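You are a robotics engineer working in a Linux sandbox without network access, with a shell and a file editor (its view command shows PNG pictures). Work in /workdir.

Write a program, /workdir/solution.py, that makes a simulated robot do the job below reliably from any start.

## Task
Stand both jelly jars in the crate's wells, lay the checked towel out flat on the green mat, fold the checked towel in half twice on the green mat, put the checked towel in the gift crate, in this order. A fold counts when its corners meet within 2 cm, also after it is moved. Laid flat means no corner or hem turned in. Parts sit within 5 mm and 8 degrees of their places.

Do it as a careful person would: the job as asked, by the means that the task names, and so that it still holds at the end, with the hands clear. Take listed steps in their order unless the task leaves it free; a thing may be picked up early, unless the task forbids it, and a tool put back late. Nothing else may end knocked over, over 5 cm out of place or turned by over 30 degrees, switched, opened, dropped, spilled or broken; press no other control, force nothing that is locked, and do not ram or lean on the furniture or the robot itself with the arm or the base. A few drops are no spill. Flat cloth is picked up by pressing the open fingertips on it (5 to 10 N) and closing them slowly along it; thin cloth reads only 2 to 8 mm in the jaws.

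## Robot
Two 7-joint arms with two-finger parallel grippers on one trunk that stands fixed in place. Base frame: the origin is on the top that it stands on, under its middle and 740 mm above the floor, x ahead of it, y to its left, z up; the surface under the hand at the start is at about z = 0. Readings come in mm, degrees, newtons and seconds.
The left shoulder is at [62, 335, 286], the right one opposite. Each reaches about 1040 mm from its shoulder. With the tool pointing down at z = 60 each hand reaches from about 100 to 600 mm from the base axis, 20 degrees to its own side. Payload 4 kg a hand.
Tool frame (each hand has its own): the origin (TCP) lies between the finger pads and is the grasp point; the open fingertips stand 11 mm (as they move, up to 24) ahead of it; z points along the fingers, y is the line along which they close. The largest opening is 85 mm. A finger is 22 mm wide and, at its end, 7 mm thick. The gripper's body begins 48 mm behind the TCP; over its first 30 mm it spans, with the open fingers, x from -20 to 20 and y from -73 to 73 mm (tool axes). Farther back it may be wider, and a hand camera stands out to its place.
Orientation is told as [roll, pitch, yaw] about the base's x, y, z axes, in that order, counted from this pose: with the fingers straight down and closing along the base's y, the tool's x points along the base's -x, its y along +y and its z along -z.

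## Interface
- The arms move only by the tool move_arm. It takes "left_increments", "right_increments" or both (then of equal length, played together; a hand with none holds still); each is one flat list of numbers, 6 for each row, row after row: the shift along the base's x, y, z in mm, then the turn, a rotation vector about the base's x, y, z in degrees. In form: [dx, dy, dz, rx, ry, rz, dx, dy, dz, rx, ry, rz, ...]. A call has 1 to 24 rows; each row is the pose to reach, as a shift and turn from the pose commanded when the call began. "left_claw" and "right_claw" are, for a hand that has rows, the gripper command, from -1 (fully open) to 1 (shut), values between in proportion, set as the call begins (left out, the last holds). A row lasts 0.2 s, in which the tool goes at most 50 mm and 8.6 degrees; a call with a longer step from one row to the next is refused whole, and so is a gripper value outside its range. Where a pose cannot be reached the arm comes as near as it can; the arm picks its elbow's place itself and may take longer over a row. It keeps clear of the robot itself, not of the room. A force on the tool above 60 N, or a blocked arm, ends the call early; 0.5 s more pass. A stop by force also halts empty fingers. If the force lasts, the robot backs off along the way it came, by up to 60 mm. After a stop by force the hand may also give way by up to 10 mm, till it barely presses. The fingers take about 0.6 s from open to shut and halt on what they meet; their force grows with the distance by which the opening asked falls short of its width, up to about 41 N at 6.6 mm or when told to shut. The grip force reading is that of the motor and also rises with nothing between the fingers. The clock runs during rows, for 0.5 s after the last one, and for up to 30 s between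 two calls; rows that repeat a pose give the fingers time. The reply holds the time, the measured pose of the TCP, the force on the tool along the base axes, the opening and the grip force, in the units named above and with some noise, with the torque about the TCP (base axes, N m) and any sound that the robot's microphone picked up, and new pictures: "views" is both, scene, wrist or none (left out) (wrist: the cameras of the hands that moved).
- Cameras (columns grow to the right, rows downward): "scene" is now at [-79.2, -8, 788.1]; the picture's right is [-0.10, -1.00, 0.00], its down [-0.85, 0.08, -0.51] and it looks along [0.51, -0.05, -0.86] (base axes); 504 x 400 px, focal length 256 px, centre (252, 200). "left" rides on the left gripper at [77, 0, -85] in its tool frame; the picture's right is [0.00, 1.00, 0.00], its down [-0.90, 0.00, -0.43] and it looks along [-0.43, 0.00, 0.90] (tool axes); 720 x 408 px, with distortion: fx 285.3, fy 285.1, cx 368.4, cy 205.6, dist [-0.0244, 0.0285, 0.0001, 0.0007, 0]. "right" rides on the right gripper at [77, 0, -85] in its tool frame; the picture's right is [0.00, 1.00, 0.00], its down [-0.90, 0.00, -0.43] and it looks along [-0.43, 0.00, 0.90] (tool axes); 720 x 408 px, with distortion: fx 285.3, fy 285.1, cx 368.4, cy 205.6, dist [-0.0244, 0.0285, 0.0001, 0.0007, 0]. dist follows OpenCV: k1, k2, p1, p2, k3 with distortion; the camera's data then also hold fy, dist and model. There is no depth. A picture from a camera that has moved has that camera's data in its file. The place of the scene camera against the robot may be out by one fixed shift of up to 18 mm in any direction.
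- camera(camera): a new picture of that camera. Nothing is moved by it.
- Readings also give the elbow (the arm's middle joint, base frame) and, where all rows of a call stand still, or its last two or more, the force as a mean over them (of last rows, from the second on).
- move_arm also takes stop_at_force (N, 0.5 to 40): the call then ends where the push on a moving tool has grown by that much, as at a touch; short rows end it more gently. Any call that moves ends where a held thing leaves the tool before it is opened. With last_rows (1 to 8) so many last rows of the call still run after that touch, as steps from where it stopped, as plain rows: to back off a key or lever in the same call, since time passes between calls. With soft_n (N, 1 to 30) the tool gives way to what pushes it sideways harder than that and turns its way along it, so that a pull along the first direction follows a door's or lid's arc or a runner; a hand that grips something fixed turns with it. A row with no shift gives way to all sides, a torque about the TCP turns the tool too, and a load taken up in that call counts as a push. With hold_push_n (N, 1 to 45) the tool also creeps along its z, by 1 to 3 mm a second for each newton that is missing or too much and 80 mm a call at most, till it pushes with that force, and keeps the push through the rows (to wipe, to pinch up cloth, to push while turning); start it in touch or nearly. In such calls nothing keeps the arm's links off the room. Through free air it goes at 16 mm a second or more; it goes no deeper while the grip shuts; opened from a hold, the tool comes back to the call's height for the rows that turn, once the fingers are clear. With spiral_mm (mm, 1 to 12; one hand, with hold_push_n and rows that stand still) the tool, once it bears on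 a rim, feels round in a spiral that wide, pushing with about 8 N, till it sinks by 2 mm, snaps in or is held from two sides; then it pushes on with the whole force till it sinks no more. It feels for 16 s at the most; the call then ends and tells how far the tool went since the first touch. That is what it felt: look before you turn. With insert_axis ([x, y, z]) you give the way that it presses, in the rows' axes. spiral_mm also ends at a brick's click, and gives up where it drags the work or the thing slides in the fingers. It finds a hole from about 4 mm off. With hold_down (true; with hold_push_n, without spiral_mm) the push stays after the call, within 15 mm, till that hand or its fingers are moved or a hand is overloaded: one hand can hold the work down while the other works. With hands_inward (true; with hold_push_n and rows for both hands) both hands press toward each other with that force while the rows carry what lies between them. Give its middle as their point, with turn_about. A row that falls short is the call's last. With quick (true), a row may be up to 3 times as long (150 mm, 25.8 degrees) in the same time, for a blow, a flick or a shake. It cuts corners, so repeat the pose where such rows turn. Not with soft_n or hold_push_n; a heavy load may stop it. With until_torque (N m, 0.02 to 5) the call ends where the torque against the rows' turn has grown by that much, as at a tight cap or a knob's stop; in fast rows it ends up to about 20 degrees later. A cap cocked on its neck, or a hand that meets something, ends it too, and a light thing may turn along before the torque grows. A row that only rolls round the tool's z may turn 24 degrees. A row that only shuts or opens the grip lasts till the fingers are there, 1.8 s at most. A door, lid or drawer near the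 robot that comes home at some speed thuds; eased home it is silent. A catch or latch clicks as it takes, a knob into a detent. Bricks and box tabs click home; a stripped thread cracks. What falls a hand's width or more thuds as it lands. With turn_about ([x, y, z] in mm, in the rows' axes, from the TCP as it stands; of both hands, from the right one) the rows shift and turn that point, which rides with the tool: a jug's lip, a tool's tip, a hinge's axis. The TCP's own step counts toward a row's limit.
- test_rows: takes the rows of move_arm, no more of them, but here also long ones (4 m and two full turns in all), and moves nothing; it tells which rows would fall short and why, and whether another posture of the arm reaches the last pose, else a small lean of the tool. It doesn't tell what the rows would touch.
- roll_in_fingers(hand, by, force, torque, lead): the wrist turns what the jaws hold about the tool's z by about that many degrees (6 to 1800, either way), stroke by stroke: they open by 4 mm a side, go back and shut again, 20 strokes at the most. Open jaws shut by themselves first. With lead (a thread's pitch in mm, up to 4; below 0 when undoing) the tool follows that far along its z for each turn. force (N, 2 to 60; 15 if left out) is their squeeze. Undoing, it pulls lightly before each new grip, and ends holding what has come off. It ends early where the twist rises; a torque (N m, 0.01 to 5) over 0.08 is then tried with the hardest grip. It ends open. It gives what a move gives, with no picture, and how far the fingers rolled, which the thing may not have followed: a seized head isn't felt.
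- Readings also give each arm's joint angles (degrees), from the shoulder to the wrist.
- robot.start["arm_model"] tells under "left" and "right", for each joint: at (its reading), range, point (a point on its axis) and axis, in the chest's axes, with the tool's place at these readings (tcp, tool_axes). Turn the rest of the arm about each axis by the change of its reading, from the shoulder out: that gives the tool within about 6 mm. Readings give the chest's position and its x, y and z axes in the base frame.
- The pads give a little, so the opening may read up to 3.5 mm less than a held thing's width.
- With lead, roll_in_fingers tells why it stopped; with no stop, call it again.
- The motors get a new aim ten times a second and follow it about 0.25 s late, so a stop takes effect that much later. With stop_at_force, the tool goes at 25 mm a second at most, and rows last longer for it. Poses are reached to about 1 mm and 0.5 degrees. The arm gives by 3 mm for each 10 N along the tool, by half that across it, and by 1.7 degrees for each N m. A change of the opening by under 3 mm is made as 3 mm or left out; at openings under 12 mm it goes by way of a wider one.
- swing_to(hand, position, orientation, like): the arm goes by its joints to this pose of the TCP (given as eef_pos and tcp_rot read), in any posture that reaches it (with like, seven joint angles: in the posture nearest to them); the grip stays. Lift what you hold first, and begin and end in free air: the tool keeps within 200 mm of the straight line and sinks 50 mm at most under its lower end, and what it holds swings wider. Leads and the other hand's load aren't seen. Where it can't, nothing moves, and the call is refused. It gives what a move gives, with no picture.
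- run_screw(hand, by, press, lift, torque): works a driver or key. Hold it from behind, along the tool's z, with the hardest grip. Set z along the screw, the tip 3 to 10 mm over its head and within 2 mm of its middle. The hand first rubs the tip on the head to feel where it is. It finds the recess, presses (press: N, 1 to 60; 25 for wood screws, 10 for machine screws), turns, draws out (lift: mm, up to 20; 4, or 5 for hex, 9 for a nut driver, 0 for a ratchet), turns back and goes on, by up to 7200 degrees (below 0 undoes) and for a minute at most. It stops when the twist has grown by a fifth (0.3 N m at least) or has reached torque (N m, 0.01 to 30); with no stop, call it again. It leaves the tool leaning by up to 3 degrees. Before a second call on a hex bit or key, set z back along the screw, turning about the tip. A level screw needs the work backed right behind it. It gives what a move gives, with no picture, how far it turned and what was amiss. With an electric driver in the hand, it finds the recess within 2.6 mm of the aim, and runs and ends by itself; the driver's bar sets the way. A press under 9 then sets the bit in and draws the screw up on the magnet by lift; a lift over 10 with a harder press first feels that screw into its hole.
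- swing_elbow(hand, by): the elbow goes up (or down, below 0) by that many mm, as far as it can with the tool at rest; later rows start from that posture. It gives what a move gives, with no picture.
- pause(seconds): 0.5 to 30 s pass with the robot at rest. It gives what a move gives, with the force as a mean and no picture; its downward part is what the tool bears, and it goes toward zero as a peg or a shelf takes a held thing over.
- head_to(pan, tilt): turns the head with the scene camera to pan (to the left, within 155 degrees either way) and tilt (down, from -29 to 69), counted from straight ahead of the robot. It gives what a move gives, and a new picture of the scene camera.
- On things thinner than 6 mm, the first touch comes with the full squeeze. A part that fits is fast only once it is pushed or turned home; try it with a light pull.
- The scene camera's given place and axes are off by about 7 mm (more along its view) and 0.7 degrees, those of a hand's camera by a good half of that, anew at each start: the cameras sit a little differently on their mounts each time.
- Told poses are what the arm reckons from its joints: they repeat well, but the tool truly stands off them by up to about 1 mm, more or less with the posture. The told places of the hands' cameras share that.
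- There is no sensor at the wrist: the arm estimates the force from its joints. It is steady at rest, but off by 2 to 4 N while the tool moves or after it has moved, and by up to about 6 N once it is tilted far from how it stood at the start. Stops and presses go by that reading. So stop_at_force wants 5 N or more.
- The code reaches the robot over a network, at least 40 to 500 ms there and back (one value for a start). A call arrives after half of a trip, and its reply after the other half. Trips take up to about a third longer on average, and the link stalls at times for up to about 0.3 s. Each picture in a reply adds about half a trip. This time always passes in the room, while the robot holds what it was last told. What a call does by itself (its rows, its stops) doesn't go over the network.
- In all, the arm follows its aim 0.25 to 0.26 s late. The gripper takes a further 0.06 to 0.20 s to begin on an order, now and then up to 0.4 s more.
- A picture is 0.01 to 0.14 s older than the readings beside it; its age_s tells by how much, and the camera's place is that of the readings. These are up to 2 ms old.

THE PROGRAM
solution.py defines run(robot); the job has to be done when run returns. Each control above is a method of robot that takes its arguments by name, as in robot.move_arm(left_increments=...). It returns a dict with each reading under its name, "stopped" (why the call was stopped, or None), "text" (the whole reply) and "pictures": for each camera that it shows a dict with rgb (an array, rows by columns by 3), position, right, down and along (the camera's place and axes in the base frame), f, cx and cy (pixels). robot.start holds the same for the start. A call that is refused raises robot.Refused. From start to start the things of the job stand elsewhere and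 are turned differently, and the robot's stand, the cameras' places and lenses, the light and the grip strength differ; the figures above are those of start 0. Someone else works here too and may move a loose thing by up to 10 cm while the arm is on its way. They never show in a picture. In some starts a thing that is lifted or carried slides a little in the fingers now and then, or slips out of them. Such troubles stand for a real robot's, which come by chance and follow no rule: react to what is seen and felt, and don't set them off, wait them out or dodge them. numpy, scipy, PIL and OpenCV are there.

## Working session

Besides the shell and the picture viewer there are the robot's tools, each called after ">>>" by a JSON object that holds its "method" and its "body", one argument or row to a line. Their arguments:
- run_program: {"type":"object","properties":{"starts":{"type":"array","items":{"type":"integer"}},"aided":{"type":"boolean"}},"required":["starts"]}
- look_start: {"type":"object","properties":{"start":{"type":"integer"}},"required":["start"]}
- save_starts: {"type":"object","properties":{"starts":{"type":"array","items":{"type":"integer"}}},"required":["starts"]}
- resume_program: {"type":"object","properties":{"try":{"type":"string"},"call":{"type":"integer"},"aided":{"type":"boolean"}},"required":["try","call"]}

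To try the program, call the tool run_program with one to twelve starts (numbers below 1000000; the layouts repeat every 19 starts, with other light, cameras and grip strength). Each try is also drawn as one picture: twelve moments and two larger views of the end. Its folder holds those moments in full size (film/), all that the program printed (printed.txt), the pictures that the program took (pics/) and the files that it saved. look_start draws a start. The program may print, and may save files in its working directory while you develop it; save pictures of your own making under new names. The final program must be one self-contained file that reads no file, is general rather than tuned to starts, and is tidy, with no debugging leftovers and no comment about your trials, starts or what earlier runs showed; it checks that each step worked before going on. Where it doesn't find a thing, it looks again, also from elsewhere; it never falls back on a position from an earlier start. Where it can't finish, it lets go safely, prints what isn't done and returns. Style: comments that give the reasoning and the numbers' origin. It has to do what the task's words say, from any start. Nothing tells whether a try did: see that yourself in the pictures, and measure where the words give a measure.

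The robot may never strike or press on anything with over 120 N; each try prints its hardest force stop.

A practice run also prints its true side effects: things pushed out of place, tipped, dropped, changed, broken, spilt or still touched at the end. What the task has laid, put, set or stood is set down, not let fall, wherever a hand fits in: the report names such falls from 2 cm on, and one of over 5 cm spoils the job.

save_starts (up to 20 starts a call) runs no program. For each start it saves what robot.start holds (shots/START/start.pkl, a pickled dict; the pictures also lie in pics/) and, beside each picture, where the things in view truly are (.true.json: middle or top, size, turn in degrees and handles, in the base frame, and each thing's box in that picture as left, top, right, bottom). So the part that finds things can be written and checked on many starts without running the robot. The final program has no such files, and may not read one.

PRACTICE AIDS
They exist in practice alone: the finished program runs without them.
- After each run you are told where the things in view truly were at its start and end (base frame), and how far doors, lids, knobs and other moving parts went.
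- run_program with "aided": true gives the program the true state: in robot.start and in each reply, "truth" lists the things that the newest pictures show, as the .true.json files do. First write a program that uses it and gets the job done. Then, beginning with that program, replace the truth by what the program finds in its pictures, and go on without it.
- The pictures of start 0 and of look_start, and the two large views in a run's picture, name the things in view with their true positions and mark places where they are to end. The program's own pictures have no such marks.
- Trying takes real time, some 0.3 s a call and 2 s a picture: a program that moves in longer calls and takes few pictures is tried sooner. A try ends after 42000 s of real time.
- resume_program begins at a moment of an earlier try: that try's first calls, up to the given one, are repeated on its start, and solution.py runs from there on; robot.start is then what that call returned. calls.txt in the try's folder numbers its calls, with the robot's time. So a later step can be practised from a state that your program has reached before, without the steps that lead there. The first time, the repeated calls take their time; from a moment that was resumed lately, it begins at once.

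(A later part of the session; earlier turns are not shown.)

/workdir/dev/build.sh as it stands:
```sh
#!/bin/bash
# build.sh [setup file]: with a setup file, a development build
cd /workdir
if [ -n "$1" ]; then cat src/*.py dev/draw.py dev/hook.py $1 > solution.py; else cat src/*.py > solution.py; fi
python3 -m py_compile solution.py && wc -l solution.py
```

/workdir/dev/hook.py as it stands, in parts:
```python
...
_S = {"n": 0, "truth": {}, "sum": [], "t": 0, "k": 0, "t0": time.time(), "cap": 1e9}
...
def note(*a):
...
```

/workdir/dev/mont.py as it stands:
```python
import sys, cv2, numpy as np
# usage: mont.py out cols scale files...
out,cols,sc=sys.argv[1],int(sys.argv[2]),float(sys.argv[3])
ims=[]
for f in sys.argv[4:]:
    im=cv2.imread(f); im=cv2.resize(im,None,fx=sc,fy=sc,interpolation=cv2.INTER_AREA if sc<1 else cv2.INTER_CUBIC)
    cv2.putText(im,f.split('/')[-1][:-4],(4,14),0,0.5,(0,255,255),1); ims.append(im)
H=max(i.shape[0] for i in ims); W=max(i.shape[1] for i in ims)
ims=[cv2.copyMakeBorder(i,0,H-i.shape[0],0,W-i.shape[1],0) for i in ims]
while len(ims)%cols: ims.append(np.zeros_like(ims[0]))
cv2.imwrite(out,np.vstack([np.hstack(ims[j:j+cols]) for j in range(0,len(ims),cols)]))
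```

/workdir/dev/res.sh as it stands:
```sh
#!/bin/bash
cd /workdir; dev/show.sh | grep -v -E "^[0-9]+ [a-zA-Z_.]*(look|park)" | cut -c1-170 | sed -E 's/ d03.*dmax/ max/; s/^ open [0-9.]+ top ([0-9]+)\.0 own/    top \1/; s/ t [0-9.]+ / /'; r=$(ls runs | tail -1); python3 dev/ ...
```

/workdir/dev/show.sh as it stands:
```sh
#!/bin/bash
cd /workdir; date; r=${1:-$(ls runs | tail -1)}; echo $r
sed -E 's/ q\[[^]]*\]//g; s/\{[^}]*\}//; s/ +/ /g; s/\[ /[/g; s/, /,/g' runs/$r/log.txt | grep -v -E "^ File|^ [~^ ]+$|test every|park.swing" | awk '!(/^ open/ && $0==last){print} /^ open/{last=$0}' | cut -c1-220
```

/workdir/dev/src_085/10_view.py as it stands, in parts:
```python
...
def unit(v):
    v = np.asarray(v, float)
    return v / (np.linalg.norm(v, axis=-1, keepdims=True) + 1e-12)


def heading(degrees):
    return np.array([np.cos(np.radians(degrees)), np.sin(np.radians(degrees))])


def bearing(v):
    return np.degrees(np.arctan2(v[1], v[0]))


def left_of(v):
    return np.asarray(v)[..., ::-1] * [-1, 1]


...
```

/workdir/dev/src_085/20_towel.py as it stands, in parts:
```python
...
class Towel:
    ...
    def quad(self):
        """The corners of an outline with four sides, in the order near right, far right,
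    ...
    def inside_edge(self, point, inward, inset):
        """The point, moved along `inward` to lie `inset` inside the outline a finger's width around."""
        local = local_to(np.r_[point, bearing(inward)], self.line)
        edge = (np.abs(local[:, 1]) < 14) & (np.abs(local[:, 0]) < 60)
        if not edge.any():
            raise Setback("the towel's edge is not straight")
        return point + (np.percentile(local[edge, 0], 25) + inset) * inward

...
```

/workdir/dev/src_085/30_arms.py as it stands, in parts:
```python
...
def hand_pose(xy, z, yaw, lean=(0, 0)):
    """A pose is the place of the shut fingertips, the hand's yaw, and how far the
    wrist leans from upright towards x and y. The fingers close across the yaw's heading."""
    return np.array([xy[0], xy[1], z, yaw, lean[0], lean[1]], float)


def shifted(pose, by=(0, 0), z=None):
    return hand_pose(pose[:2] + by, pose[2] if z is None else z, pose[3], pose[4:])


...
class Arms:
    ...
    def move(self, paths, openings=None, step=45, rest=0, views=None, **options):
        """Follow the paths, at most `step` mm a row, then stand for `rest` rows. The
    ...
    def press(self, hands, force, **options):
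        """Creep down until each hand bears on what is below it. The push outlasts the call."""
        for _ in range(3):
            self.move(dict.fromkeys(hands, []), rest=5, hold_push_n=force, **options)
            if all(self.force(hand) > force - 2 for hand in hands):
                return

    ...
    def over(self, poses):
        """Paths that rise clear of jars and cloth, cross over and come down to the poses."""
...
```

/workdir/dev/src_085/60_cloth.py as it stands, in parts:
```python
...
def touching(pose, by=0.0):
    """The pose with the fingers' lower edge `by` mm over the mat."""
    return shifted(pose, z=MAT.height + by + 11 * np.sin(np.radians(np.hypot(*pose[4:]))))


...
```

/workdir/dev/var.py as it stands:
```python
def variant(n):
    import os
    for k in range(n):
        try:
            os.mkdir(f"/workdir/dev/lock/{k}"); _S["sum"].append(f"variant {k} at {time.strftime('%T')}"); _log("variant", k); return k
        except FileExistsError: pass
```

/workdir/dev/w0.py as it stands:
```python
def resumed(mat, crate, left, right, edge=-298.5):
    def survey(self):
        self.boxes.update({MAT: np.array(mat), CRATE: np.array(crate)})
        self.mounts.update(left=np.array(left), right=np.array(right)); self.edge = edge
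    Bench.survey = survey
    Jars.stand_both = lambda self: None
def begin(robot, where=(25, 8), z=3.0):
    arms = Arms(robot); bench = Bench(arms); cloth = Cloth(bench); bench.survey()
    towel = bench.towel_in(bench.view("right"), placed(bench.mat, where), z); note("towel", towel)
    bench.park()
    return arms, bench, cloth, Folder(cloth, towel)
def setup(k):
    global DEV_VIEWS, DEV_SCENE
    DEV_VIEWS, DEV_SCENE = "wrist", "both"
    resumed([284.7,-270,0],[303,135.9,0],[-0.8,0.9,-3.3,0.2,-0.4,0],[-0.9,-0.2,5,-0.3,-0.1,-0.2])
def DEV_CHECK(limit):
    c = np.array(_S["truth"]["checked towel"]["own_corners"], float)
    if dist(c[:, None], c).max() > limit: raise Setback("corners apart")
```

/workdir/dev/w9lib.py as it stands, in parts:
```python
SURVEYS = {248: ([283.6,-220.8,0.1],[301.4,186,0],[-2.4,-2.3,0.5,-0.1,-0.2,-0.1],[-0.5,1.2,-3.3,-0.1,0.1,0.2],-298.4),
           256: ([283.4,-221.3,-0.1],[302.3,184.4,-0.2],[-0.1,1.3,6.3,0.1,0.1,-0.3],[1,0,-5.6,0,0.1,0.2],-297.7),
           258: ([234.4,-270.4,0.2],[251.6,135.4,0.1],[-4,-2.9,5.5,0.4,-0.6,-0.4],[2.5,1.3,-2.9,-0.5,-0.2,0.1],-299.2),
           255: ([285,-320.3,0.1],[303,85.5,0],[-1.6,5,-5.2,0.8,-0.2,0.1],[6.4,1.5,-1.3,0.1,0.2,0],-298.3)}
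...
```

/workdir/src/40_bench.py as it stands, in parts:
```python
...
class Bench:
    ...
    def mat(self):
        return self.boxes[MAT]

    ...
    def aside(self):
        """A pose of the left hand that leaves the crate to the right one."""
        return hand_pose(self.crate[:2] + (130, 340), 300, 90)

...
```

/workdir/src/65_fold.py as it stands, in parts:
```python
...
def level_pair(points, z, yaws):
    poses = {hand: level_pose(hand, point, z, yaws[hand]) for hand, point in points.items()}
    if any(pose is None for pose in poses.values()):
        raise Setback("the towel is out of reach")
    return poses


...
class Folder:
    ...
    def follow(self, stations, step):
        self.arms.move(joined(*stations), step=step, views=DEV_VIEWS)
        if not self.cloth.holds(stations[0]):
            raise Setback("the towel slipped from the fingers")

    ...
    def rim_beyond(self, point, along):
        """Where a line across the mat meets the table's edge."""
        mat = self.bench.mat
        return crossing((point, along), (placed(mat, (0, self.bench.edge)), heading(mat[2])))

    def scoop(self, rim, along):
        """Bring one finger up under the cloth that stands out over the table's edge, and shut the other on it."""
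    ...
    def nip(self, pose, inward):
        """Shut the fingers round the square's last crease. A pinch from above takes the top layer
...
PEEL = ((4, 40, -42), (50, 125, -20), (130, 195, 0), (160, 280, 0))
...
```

View /workdir/view/m.png

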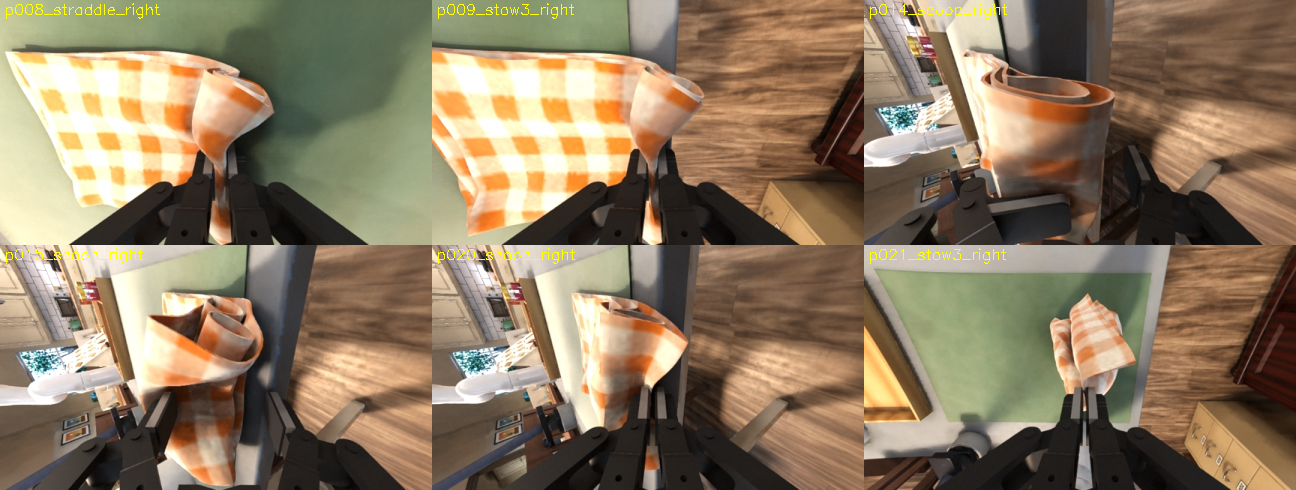

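```bash
cd /workdir; sed -n 1,30p dev/y2.py | cut -c1-160; cat >> dev/w9lib.py <<'EOF'
def nose(arms, bench, folder, inset, opening, press, over=26, yaw=-180, lean=0):
    square = folder.towel
    near, far, _, _ = square.quad()
    inward = left_of(unit(far - near)); apex = square.inside_edge((near + far) / 2, inward, 0)
    note("apex", apex, "inset", inset, "opening", opening, "press", press)
    pose = hand_pose(apex + inset * inward, 0, bearing(inward) + yaw, lean * inward)
    arms.move(arms.over({"left": bench.aside(), "right": shifted(pose, z=60)}), {"right": opening})
    arms.move({"right": [touching(pose, 6)]}, step=35)
    arms.press(["right"], press)
    arms.move({"right": []}, {"right": 0}, rest=4, hold_push_n=press, views="wrist")
    along = heading(bench.mat[2] + 90)
    rim = folder.rim_beyond(apex, along)
    end = hand_pose(rim + (inset - over) * along, 14, bearing(along) + yaw, lean * along)
    folder.follow([{"right": [shifted(arms.pose("right"), z=14), shifted(arms.pose("right"), -60 * along, 14)]}], 16)
    folder.follow([{"right": [end]}], 16)
    arms.move({"right": []}, {"right": opening + 10}, rest=2, views="wrist")
    arms.move({"right": [shifted(arms.pose("right"), -20 * along, 40)]}, step=25)
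    folder.scoop(rim, along)
    yaw = arms.pose("right")[3]
    folder.follow([{"right": [hand_pose(rim + on * along, z, yaw, lean * along) for on, z, lean in PEEL]}], 25)
EOF
cat > dev/w9.py <<'EOF'
def setup(k):
    global DEV_VIEWS, DEV_SCENE
    DEV_VIEWS, DEV_SCENE = "wrist", None
    resumed(*SURVEYS[248])
def _run(robot):
    arms, bench, cloth, folder = begin(robot, (95, 0), 10.0)
    nose(arms, bench, folder, 5, 44, 9, yaw=-360)
EOF
dev/build.sh "dev/var.py dev/w0.py dev/w9lib.py dev/w9.py"
```

```text
def crease_grip(self, towel):
    _, far_right, far_left, _ = towel.quad()
    grip = EdgeGrip(towel, {"right": far_right, "left": far_left}, V["depth3"], V["thick3"], (25, 25))
    return grip
def _poses(self, closed, z=0):
    width = self.opening * (1 - closed)
    tilt = min(np.degrees(self.thickness / (width + 7)), 1.8 * self.thickness)
    return {hand: hand_pose(point - width / 2 * self.inward, z, wrapped(bearing(self.inward) + 90, {"left": 200, "right": -130}[hand]), -tilt * self.inward)
            for hand, point in self.points.items()}
EdgeGrip.poses = _poses
def shake(self, towel):
    mat = self.bench.mat
    grip = crease_grip(self, towel)
    poses, way, drop = grip.held(), heading(mat[2]), TOWEL_SHORT / 2 - V["hold3"]
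    up, down = self.laying(poses, placed(mat, STRIP + (TOWEL_SHORT / 4 - V["hold3"], 100)), way, wrapped(mat[2] + 180 - bearing(grip.inward)), drop)
    up[0] = carried(poses, middle_of(poses) + 25 * grip.inward, 0, 75)
    self.check_reach(grip.poses(0), *up, *down)
    self.straddle(grip)
    self.follow(up, 25)
    self.follow(down, 20)
    self.release(way, 0)
    return self.look(STRIP + (0, 100), (TOWEL_SHORT / 2, TOWEL_LONG / 2), 8.0)
def see(self, towel):
    towel = self.bench.towel_in(self.bench.view("right"), placed(self.bench.mat, STRIP + (0, 100)), 12.0); note("towel", towel); return towel
def setup(k):
    common(); Cloth.spread = lambda self, expected: None; Folder.fold_first = lambda self, towel: None
    Folder.fold_second, Folder.shake_down, Folder.stow = see, shake, stop
    V.update(VAR)
1934 solution.py
```

>>> {"method": "resume_program", "body": {
  "try": "087_start248",
  "call": 149,
  "aided": true
}}

```text
start 248: the program ran to its end; ended at 417 s after 20 calls; force stops 0; side effects: gift towel is still touched; picture: runs/092_start248/film.png
truly, at the start (base frame, mm): cactus jelly jar middle [537.0, 324.0, 41.0], turned -132.0 degrees; cactus jelly jar middle [447.0, 370.0, 41.0], turned 177.0 degrees; checked towel middle [593.0, -257.0, 26.0], its own corners [[711.0, -332.0, 23.0], [637.0, -345.0, 1.0], [519.0, -190.0, 2.0], [674.0, -308.0, 37.0]], 19% lying open; green mat top [285.0, -220.0, 2.0], turned 90.0 degrees; gift crate top [269.0, 185.0, 5.0], turned 90.0 degrees; gift crate middle [303.0, 185.0, 20.0], turned 90.0 degrees
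truly, at the end (base frame, mm): cactus jelly jar middle [438.0, 118.0, 46.0], turned -131.0 degrees; cactus jelly jar middle [438.0, 252.0, 46.0], turned 172.0 degrees; checked towel middle [382.0, -358.0, 195.0], its own corners [[444.0, -350.0, 86.0], [457.0, -343.0, 117.0], [441.0, -398.0, 90.0], [440.0, -389.0, 88.0]], 6% lying open; green mat top [285.0, -220.0, 2.0], turned 90.0 degrees; gift crate top [269.0, 185.0, 5.0], turned 90.0 degrees; press lid middle [348.0, 565.0, 21.0], turned 90.0 degrees; press lever middle [190.0, 530.0, 25.0], turned 180.0 degrees; press base middle [310.0, 780.0, 14.0], turned 90.0 degrees
0.24 | sim 416s wall 420s
```

```bash
cd /workdir; dev/res.sh right 15
```

```text
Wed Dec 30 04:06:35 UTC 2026
092_start248
TOWEL 0 area 0.24 open 0.27 top 18.0 own [[444,-104,5],[444,-111,9],[439,-105,3],[443,-109,3]] max 10
NOTE apex [375.1 -320.6] inset 5 opening 44 press 9
2 nose l:[429.5 461.1 292. 90.3 -0. 0.2] F[-0.1,-2.2,-1.3] w85.3 r:[383.5 -329.1 163.6 -270. -0.1 0.1] F[0.7,-3.3,-0.5] w44.4 
3 nose l:[431.5 526.4 299.4 90.2 -0. 0.2] F[-0.8,-1.1,-0.5] w85.3 r:[374.6 -316. 59.6 -270. -0.1 0. ] F[0.4,-3.5,-2.4] w44.4 
4 nose r:[374.6 -315.4 8.3 -270. -0. -0. ] F[0.7,-2.0,0.5] w44.4 
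5 nose.press r:[375.4 -315.4 7.1 -269.9 -0.1 -0. ] F[-0.4,-2.4,8.7] w44.8 [0.21,0.07]
6 nose r:[374.1 -315.7 8.7 -269.7 -0. -0. ] F[-2.7,-3.3,8.5] w8.8 [0.1,0.06]
    top 38 [[444,-106,5],[445,-122,10],[440,-107,3],[444,-111,4]] max 17
7 nose r:[375.5 -374.9 10.5 -269.9 -0.3 -0.1] F[1.0,-2.4,-1.8] w8.4 
    top 38 [[455,-167,6],[454,-185,11],[451,-168,3],[455,-172,4]] max 19
8 nose r:[374.9 -540.7 14.3 -269.9 0.2 0.1] F[0.2,-0.9,-1.6] w2.4 
    top 33 [[466,-340,6],[464,-362,10],[464,-340,3],[468,-345,4]] max 23
9 nose r:[375. -541. 14.2 -269.9 0.1 0.2] F[0.3,-1.1,-1.5] w54.0 
    top 23 [[466,-339,6],[465,-361,11],[464,-340,3],[468,-345,4]] max 23
10 nose r:[375.6 -560.8 40.6 -269.9 0.1 0.1] F[0.8,0.3,-2.5] w54.0 
11 nose.scoop r:[375. -538.9 67.2 -179.9 0.1 -52.1] F[0.5,-0.8,-2.2] w65.9 
12 nose.scoop r:[375.7 -539.6 31.5 -179.9 0.2 -52. ] F[0.9,-1.2,-2.5] w65.9 
13 nose.scoop r:[374.8 -496. -14.2 -179.9 0.2 -51.9] F[1.2,-2.9,-1.7] w65.9 
14 nose.scoop r:[375.2 -496.9 26.3 -180. 0. -51.9] F[-0.1,-2.3,-2.9] w65.9 
    top 35 [[466,-339,6],[465,-361,11],[464,-340,3],[468,-345,4]] max 23
15 nose.scoop r:[375.5 -501.9 22.3 -179.7 -0.2 -51.9] F[1.4,-1.1,-0.6] w52.8 
16 nose.scoop r:[375.3 -508.2 18.4 -179.9 0.2 -51.9] F[-0.1,-1.7,-1.4] w40.0 
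17 nose.scoop r:[374.8 -513.1 14.1 -179.9 0.1 -52.5] F[1.1,-1.8,-1.5] w26.7 
18 nose.scoop r:[375.9 -517.3 9.1 -179.9 0.2 -52. ] F[0.5,-1.0,-1.6] w13.2 
19 nose.scoop r:[376. -520.3 8.5 -179.9 0.3 -52.6] F[0.5,-0.7,6.6] w3.6 
    top 33 [[462,-339,7],[462,-361,10],[464,-341,3],[467,-345,4]] max 22
NOTE scooped 3.6
20 nose r:[374.7 -360.3 276.6 -179.8 -0.1 0.6] F[1.2,-3.2,-2.4] w3.2 
    top 311 [[445,-352,87],[458,-344,117],[439,-404,91],[439,-394,89]] max 68
```

View /workdir/view/m.png

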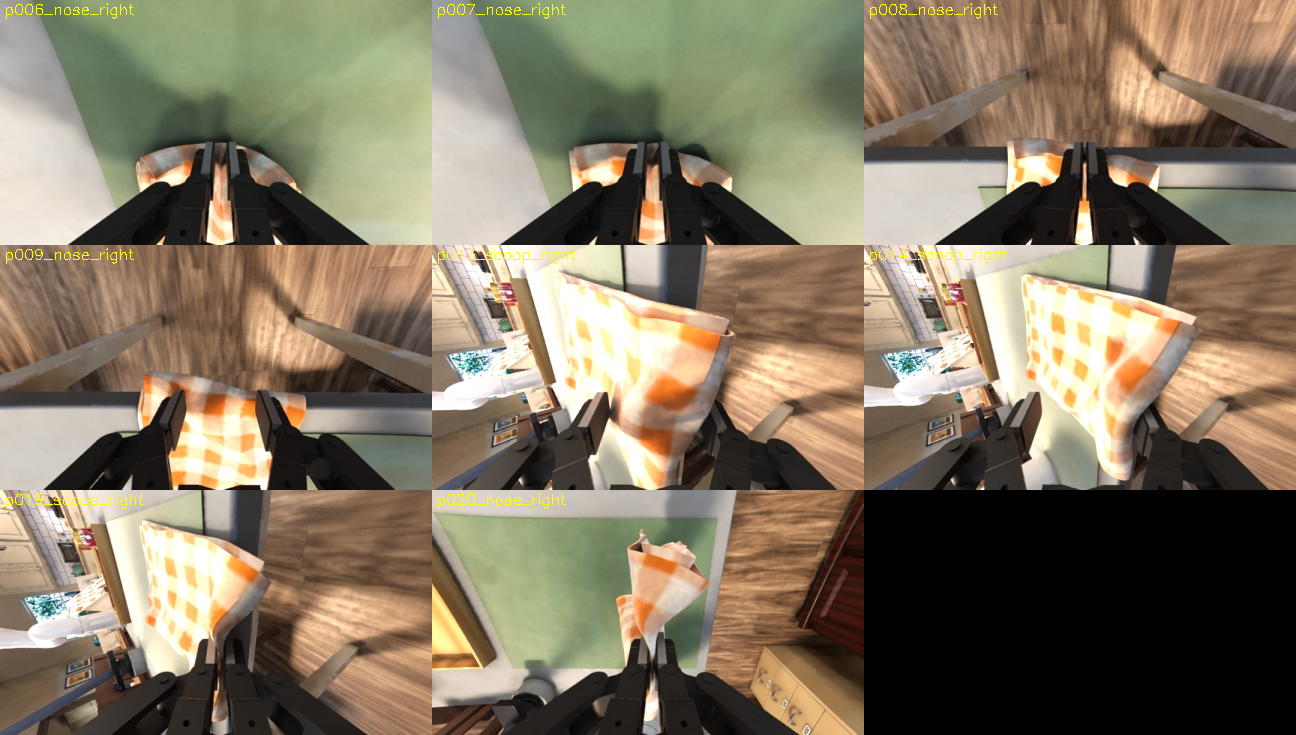

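```bash
cd /workdir; cat >> dev/w9lib.py <<'EOF'
def layers():
    c = np.array(_S["truth"]["checked towel"]["own_corners"], float)
    return c[ORDER]
ORDER = [2, 3, 0, 1]
def nip_drag(arms, bench, folder, over=33, bite=29):
    global NIP
    NIP = bite
    square = folder.towel
    near, far, _, _ = square.quad()
    inward, along = left_of(unit(far - near)), heading(bench.mat[2] + 90)
    apex = square.inside_edge((near + far) / 2, inward, 0)
    pose = level_pair({"right": apex + NIP * inward}, 0, {"right": bearing(inward) - 270})["right"]
    rim = folder.rim_beyond(apex, along)
    arms.move(arms.over({"left": bench.aside()}))
    end = hand_pose(rim + (bite - over) * along, 12, bearing(along) - 270)
    folder.nip(pose, inward)
    folder.follow([{"right": [shifted(arms.pose("right"), z=12), end]}], 16)
    return rim, along, end
def stroke(arms, start, by, press=3, opening=0):
    pose = hand_pose(start, 0, -180)
    arms.move(arms.over({"right": shifted(pose, z=50)}), {"right": opening})
    arms.move({"right": [shifted(pose, z=14)]}, step=25)
    arms.move({"right": []}, rest=4, hold_push_n=press)
    arms.move({"right": [shifted(arms.pose("right"), by)]}, step=6, views="wrist")
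    arms.move({"right": [shifted(arms.pose("right"), z=60)]}, step=25, views="wrist")
def hang(arms, folder, rim, along):
    folder.scoop(rim, along)
    yaw = arms.pose("right")[3]
    folder.follow([{"right": [hand_pose(rim + on * along, z, yaw, lean * along) for on, z, lean in PEEL]}], 25)
EOF
cat > dev/w9.py <<'EOF'
def setup(k):
    global DEV_VIEWS, DEV_SCENE
    DEV_VIEWS, DEV_SCENE = "wrist", None
    resumed(*SURVEYS[248])
def _run(robot):
    arms, bench, cloth, folder = begin(robot, (95, 0), 10.0)
    rim, along, end = nip_drag(arms, bench, folder)
    arms.move({"right": [shifted(end, -14 * along)]}, {"right": 36}, rest=2, views="wrist")
    for _ in range(2):
        c = layers(); off = (c[:2].mean(0) - c[3])[:2]
        if np.linalg.norm(off) < 5: break
        stroke(arms, np.array([380, c[3, 1] - 30]), off)
    hang(arms, folder, rim, along)
EOF
dev/build.sh "dev/var.py dev/w0.py dev/w9lib.py dev/w9.py"
```

```text
1969 solution.py
```

>>> {"method": "resume_program", "body": {
  "try": "087_start248",
  "call": 149,
  "aided": true
}}

```text
start 248: the program ran to its end; ended at 420 s after 23 calls; force stops 0; side effects: gift towel is still touched; picture: runs/093_start248/film.png
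truly, at the start (base frame, mm): cactus jelly jar middle [537.0, 324.0, 41.0], turned -132.0 degrees; cactus jelly jar middle [447.0, 370.0, 41.0], turned 177.0 degrees; checked towel middle [593.0, -257.0, 26.0], its own corners [[711.0, -332.0, 23.0], [637.0, -345.0, 1.0], [519.0, -190.0, 2.0], [674.0, -308.0, 37.0]], 19% lying open; green mat top [285.0, -220.0, 2.0], turned 90.0 degrees; gift crate top [269.0, 185.0, 5.0], turned 90.0 degrees; gift crate middle [303.0, 185.0, 20.0], turned 90.0 degrees
truly, at the end (base frame, mm): cactus jelly jar middle [438.0, 118.0, 46.0], turned -131.0 degrees; cactus jelly jar middle [438.0, 252.0, 46.0], turned 172.0 degrees; checked towel middle [368.0, -360.0, 192.0], its own corners [[429.0, -353.0, 83.0], [432.0, -334.0, 94.0], [429.0, -381.0, 88.0], [429.0, -375.0, 86.0]], 5% lying open; green mat top [285.0, -220.0, 2.0], turned 90.0 degrees; gift crate top [269.0, 185.0, 5.0], turned 90.0 degrees; press lid middle [348.0, 565.0, 21.0], turned 90.0 degrees; press lever middle [190.0, 530.0, 25.0], turned 180.0 degrees; press base middle [310.0, 780.0, 14.0], turned 90.0 degrees
0.24 | sim 420s wall 438s
```

```bash
cd /workdir; dev/res.sh right 15
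```

```text
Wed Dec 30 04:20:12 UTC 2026
093_start248
TOWEL 0 area 0.24 open 0.27 top 18.0 own [[444,-104,5],[444,-111,9],[439,-105,3],[443,-109,3]] max 10
2 nip_drag l:[431.5 526.5 299.4 90.2 -0. -0. ] F[-0.2,-2.5,0.2] w85.3 
3 nip_drag.nip r:[375.7 -309.4 70.5 -180.1 -0.2 -5.6] F[2.0,-1.4,-0.2] w35.1 
4 nip_drag.nip r:[374.3 -308.8 9.9 -180. 0.2 -5.4] F[1.5,-0.2,-0.9] w35.1 
5 nip.press r:[374.7 -308.7 4. -180. -0. -5.1] F[1.0,-1.2,5.7] w35.6 [-0.12,-0.02]
6 nip_drag.nip r:[376.5 -302.3 4.9 -180.1 -0.2 -8.1] F[1.8,-5.4,6.5] w16.8 [0.06,0.23]
7 nip_drag.nip r:[378. -288.4 9.8 -179.9 -0.4 -8.6] F[5.0,1.8,8.3] w3.2 [0.28,0.02]
    top 36 [[444,-100,5],[444,-108,9],[439,-103,3],[443,-106,4]] max 9
NOTE nipped 3.2
8 nip_drag r:[371.6 -525. 8.1 -179.8 0.6 0.2] F[1.6,-0.7,0.3] w3.2 
    top 36 [[429,-324,6],[431,-341,9],[429,-324,3],[433,-328,4]] max 18
9 <module> r:[375.1 -536.6 11.3 -180.2 0.1 0.3] F[0.9,-1.1,-2.4] w36.0 
    top 21 [[429,-326,6],[431,-343,9],[429,-326,3],[433,-330,4]] max 18
10 stroke r:[380.3 -372. 50.2 -179.8 0.1 -0.4] F[2.3,-0.7,-1.6] w0.0 
11 stroke r:[379.2 -373.9 13.6 -179.9 -0.1 0.1] F[0.1,-1.1,-0.7] w0.0 
12 stroke r:[379.9 -374. 7. -179.9 -0.2 0.1] F[1.3,-2.3,-0.9] w0.0 [0.14,0.0]
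13 stroke r:[379.8 -359.4 7.2 -179.9 -0.2 0.3] F[-0.5,-2.1,0.6] w0.0 
    top 17 [[430,-326,5],[430,-329,12],[429,-326,3],[434,-329,4]] max 10
14 stroke r:[379.6 -358.9 59.8 -179.9 -0.2 0.2] F[0.9,-2.1,-1.7] w0.0 
    top 16 [[430,-326,5],[430,-330,11],[429,-326,3],[434,-329,4]] max 9
15 hang.scoop r:[375.5 -539.3 31.8 -179.8 0.3 -52.1] F[0.5,-0.5,-2.1] w65.9 
16 hang.scoop r:[375.2 -496.5 -13.2 -179.9 0.2 -51.9] F[1.4,-2.6,-1.6] w65.9 
17 hang.scoop r:[375.3 -496.6 26.1 -179.9 0.2 -51.9] F[0.3,-0.7,-2.2] w65.9 
    top 26 [[430,-326,5],[430,-330,11],[429,-326,3],[434,-329,4]] max 9
18 hang.scoop r:[375.8 -502.7 22.5 -179.9 0.2 -51.9] F[-0.7,-1.2,-1.6] w53.2 
19 hang.scoop r:[375.4 -508.2 18.5 -179.7 -0.2 -52.3] F[0.5,-0.3,-1.4] w40.5 
20 hang.scoop r:[374.9 -513.1 13.7 -179.9 0.2 -51.8] F[1.5,-0.6,-1.4] w26.5 
21 hang.scoop r:[375.7 -517. 9.8 -179.9 0.1 -52.3] F[1.6,-2.2,-2.3] w13.6 
22 hang.scoop r:[375.5 -520.5 6.6 -179.7 0.2 -52.6] F[1.9,0.1,5.1] w4.1 
    top 33 [[430,-330,5],[431,-336,11],[429,-331,3],[434,-334,4]] max 10
NOTE scooped 4.1
23 hang r:[374.5 -359.9 277.6 -180.1 -0.1 0.8] F[1.4,-2.2,-2.8] w4.1 
    top 306 [[428,-358,83],[432,-340,93],[429,-389,89],[429,-383,87]] max 49
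```

View /workdir/view/m.png

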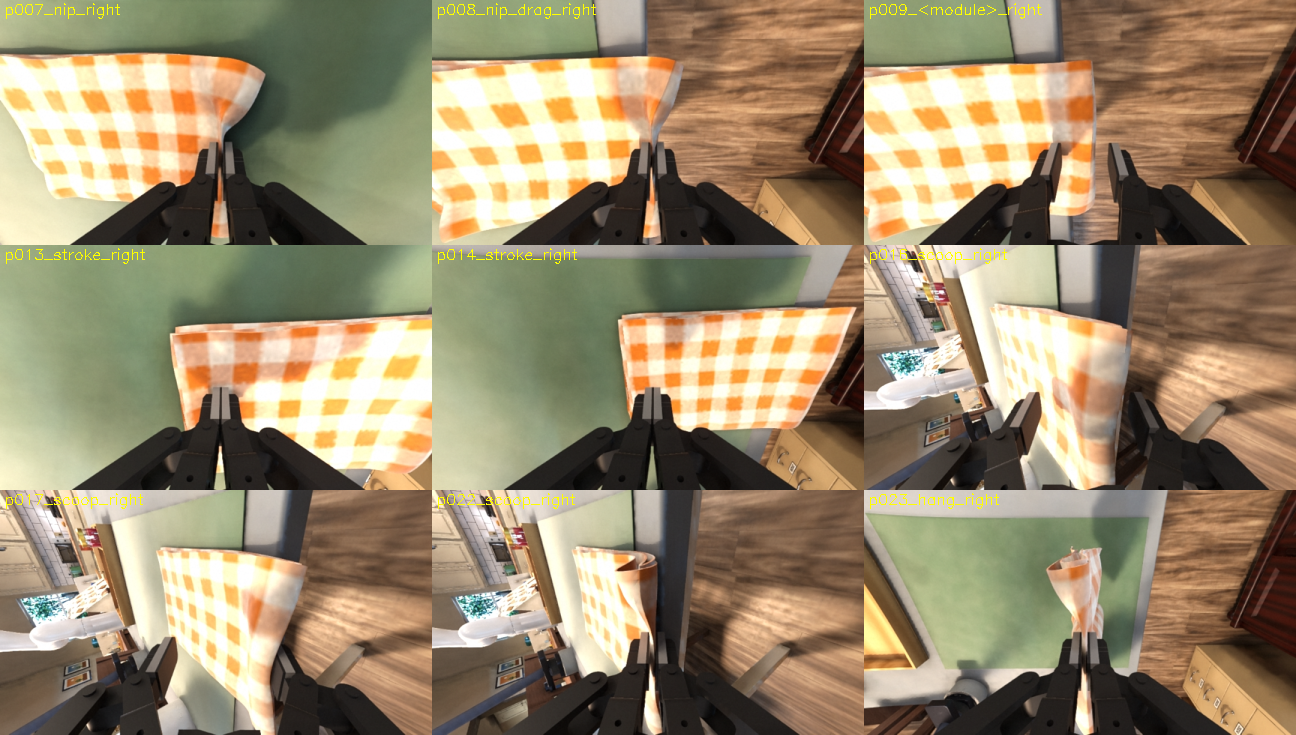

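```bash
cd /workdir; ls runs | tail -3; cat dev/tsq.py; cat dev/draw.py | head -40; ls runs/087_start248/ | tail -30
```

```text
091_start248
092_start248
093_start248
import sys; sys.path.insert(0,'/workdir/dev'); from ds import *
def edge_keep(run):
    L=open(f'/workdir/runs/{run}/log.txt').read()
    l=[x for x in L.split('\n') if x.startswith('NOTE survey')]
    if not l: return None
    mat=np.array(re.findall(r'\] \[(.*?)\]',l[0])[0].split(),float); e=re.search(r'felt edge (\S+) (\S+)',L)
    return mat,float(e[1])+float(e[2])
def load2(run,call,z):
    fs=[f for f in sorted(glob.glob(f'/workdir/runs/{run}/p*_right.png')) if int(f.split('/')[-1][1:4])<=call]; f=fs[-1]
    p,T=picture(f); v=M.View(p,'right',mount_of(run)); mat,edge=edge_keep(run)
    t=[t for t in T if 'towel' in t['name']][0]
    keep=[(np.r_[mat[:2]+(18,405),0],M.CRATE.size+24),(np.r_[M.placed(mat,(0,edge-500)),mat[2]],(2000,1000))]
    return M.Towel(v,t['centre'][:2],z,keep),np.array(t['own_corners'],float)
for run in sorted(glob.glob('/workdir/runs/'+sys.argv[1])):
    run=run.split('/')[-1]; ls=list(looks(run,0,2))
    for i,(r,call,a) in enumerate(ls):
        if i and ls[i-1][2]>.96 and .4<a<.55:
            flat,c=load2(run,ls[i-1][1],3.); d=c[:,:2]-c[:,:2].mean(0); order=np.argsort(np.arctan2(d[:,1],d[:,0]))
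            fs=[flat.first_stripes(k) for k in range(4)]
            strip,c=load2(run,call,6.); c=c[order]; q=strip.quad(); sides=M.dist(q,np.roll(q,-1,0)); lack=np.array([M.dist(strip.line,p).min() for p in q])
            t2=strip.top_corner(2,fs[2])
            print(run[4:],'strip',sides,lack,'skew %.1f'%((q[1]-q[2])@M.unit(q[2]-q[3])),'q2-B0',q[2]-c[3,:2],'t2-T1',t2-c[2,:2],'|q2-t2| %.0f'%M.dist(q[2],t2),'r%.0f l%.0f'%(M.dist(c[0],c[1]),M.dist(c[2],c[3])))
            if i+1<len(ls) and .2<ls[i+1][2]<.3:
                sq,c=load2(run,ls[i+1][1],10.); c=c[order]; s=sq.quad(); t0=sq.top_corner(2,fs[0]); P=np.array([q[2],t2,s[2],t0])
                print('     square',M.dist(s,np.roll(s,-1,0)),'t0-B3',t0-c[0,:2],'rel t0',(P-t0).round().astype(int).tolist(),'est %.0f'%M.dist(P[:,None],P).max(),'true %.0f'%M.dist(c[:,None],c).max(),'xy %.0f'%M.dist(c[:,None,:2],c[:,:2]).max(),(c[:,:2]-c[0,:2]).astype(int).tolist())

def draw(t,truth=(),marks=()):
    im=t.plan.rgb[...,::-1].astype(np.uint8).transpose(1,0,2)[::-1,::-1].copy(); H,W=im.shape[:2]
    def px(xy):
        i=np.round((np.array(xy[:2])-t.plan.low)/t.plan.step).astype(int); return (int(W-1-i[1]),int(H-1-i[0]))
    if t.area:
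        for q,w,n in zip(t.line,t.hem,left_of(t.tangent)):
            cv2.line(im,px(q),px(q-n*(1+10*abs(w))),(0,0,0) if abs(w)<.55 else (0,255,0) if w>0 else (255,0,255),1)
        for p in t.tips():
            cv2.circle(im,px(p.point),3,(0,0,255),-1)
            for h in p.hems: cv2.line(im,px(p.point),px(p.point+40*h),(255,0,0),2)
            if p.quality: cv2.putText(im,f'{p.quality:.1f}',px(p.point+25*p.inward),0,.5,(0,0,0),2)
        for (s,a,b),c in zip(ranked_pairs(t),((255,255,0),(160,120,0))):
            cv2.line(im,px(a.point),px(b.point),c,1); cv2.putText(im,f'{s:.0f}',px((a.point+b.point)/2),0,.45,c,2)
    for i,q in enumerate(truth): cv2.circle(im,px(q),6,(255,255,255),1); cv2.putText(im,str(i),px(np.array(q[:2])+[6,-6]),0,.45,(255,0,0),1)
    for q in marks: cv2.drawMarker(im,px(q),(0,0,0),cv2.MARKER_CROSS,9,2)
    return im
p151_try_move_right.png
p159_nip_right.json
p159_nip_right.png
p160_stow_right.json
p160_stow_right.png
p161_stow_right.json
p161_stow_right.png
p162_stow_right.json
p162_stow_right.png
p163_stow_right.json
p163_stow_right.png
p164_stow_right.json
p164_stow_right.png
p166_stow_right.json
p166_stow_right.png
p167_try_move_right.json
p167_try_move_right.png
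p168_try_move_right.json
p168_try_move_right.png
pics
printed.txt
solution.py
t01_034.png
t02_054.png
t03_072.png
t04_088.png
t05_104.png
t06_112.png
t07_132.png
t08_150.png
```

```bash
cd /workdir; for r in 248 251 253 255 256 258; do ls runs/087_start$r/p*try_move_right.png | tail -2 | head -1; done > /tmp/l; python3 - <<'EOF'
import cv2,numpy as np
ims=[cv2.resize(cv2.imread(f.strip())[20:300,190:550],None,fx=1.5,fy=1.5,interpolation=cv2.INTER_CUBIC) for f in open('/tmp/l')]
cv2.imwrite('view/m.png',np.vstack([np.hstack(ims[:3]),np.hstack(ims[3:])]))
EOF
cat dev/ds.py
```

```text
import sys,glob,json,cv2,re,numpy as np,types,os
np.set_printoptions(precision=1,suppress=True,linewidth=200)
M=types.ModuleType('m'); exec(''.join(open(f).read() for f in sorted(glob.glob('/workdir/src/[012]*.py'))),M.__dict__)
def mount_of(run,cam='right'):
    L=open(f'/workdir/runs/{run}/log.txt').read()
    m=re.search(r"'%s': array\(\[(.*?)\]"%cam,L); return np.array(eval('['+m[1]+']')) if m else np.array([-0.9,-0.2,5,-0.3,-0.1,-0.2])
def picture(f):
    J=json.load(open(f[:-4]+'.json')); p=J['cam']; p['rgb']=cv2.imread(f)[...,::-1]; return p,J['truth']
def load(run,call,z,cam='right'):
    fs=[f for f in sorted(glob.glob(f'/workdir/runs/{run}/p*_{cam}.png')) if int(f.split('/')[-1][1:4])<=call]; f=fs[-1]
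    p,T=picture(f); v=M.View(p,cam,mount_of(run,cam))
    t=[t for t in T if 'towel' in t['name']][0]
    cr=[c for c in T if c['name']=='gift crate']; keep=[(np.r_[cr[-1]['centre'][:2],0.],M.CRATE.size+24)] if cr and 'centre' in cr[-1] and cam=='right' else []
    return M.Towel(v,t['centre'][:2],z,keep),np.array(t['own_corners'],float),t
def looks(pattern,lo,hi):
    for run in sorted(glob.glob('/workdir/runs/'+pattern)):
        run=run.split('/')[-1]
        if not os.path.exists(f'/workdir/runs/{run}/log.txt'): continue
        for call,a in re.findall(r'TOWEL (\d+) area (\S+)',open(f'/workdir/runs/{run}/log.txt').read()):
            if lo<=float(a)<=hi: yield run,int(call),float(a)
```

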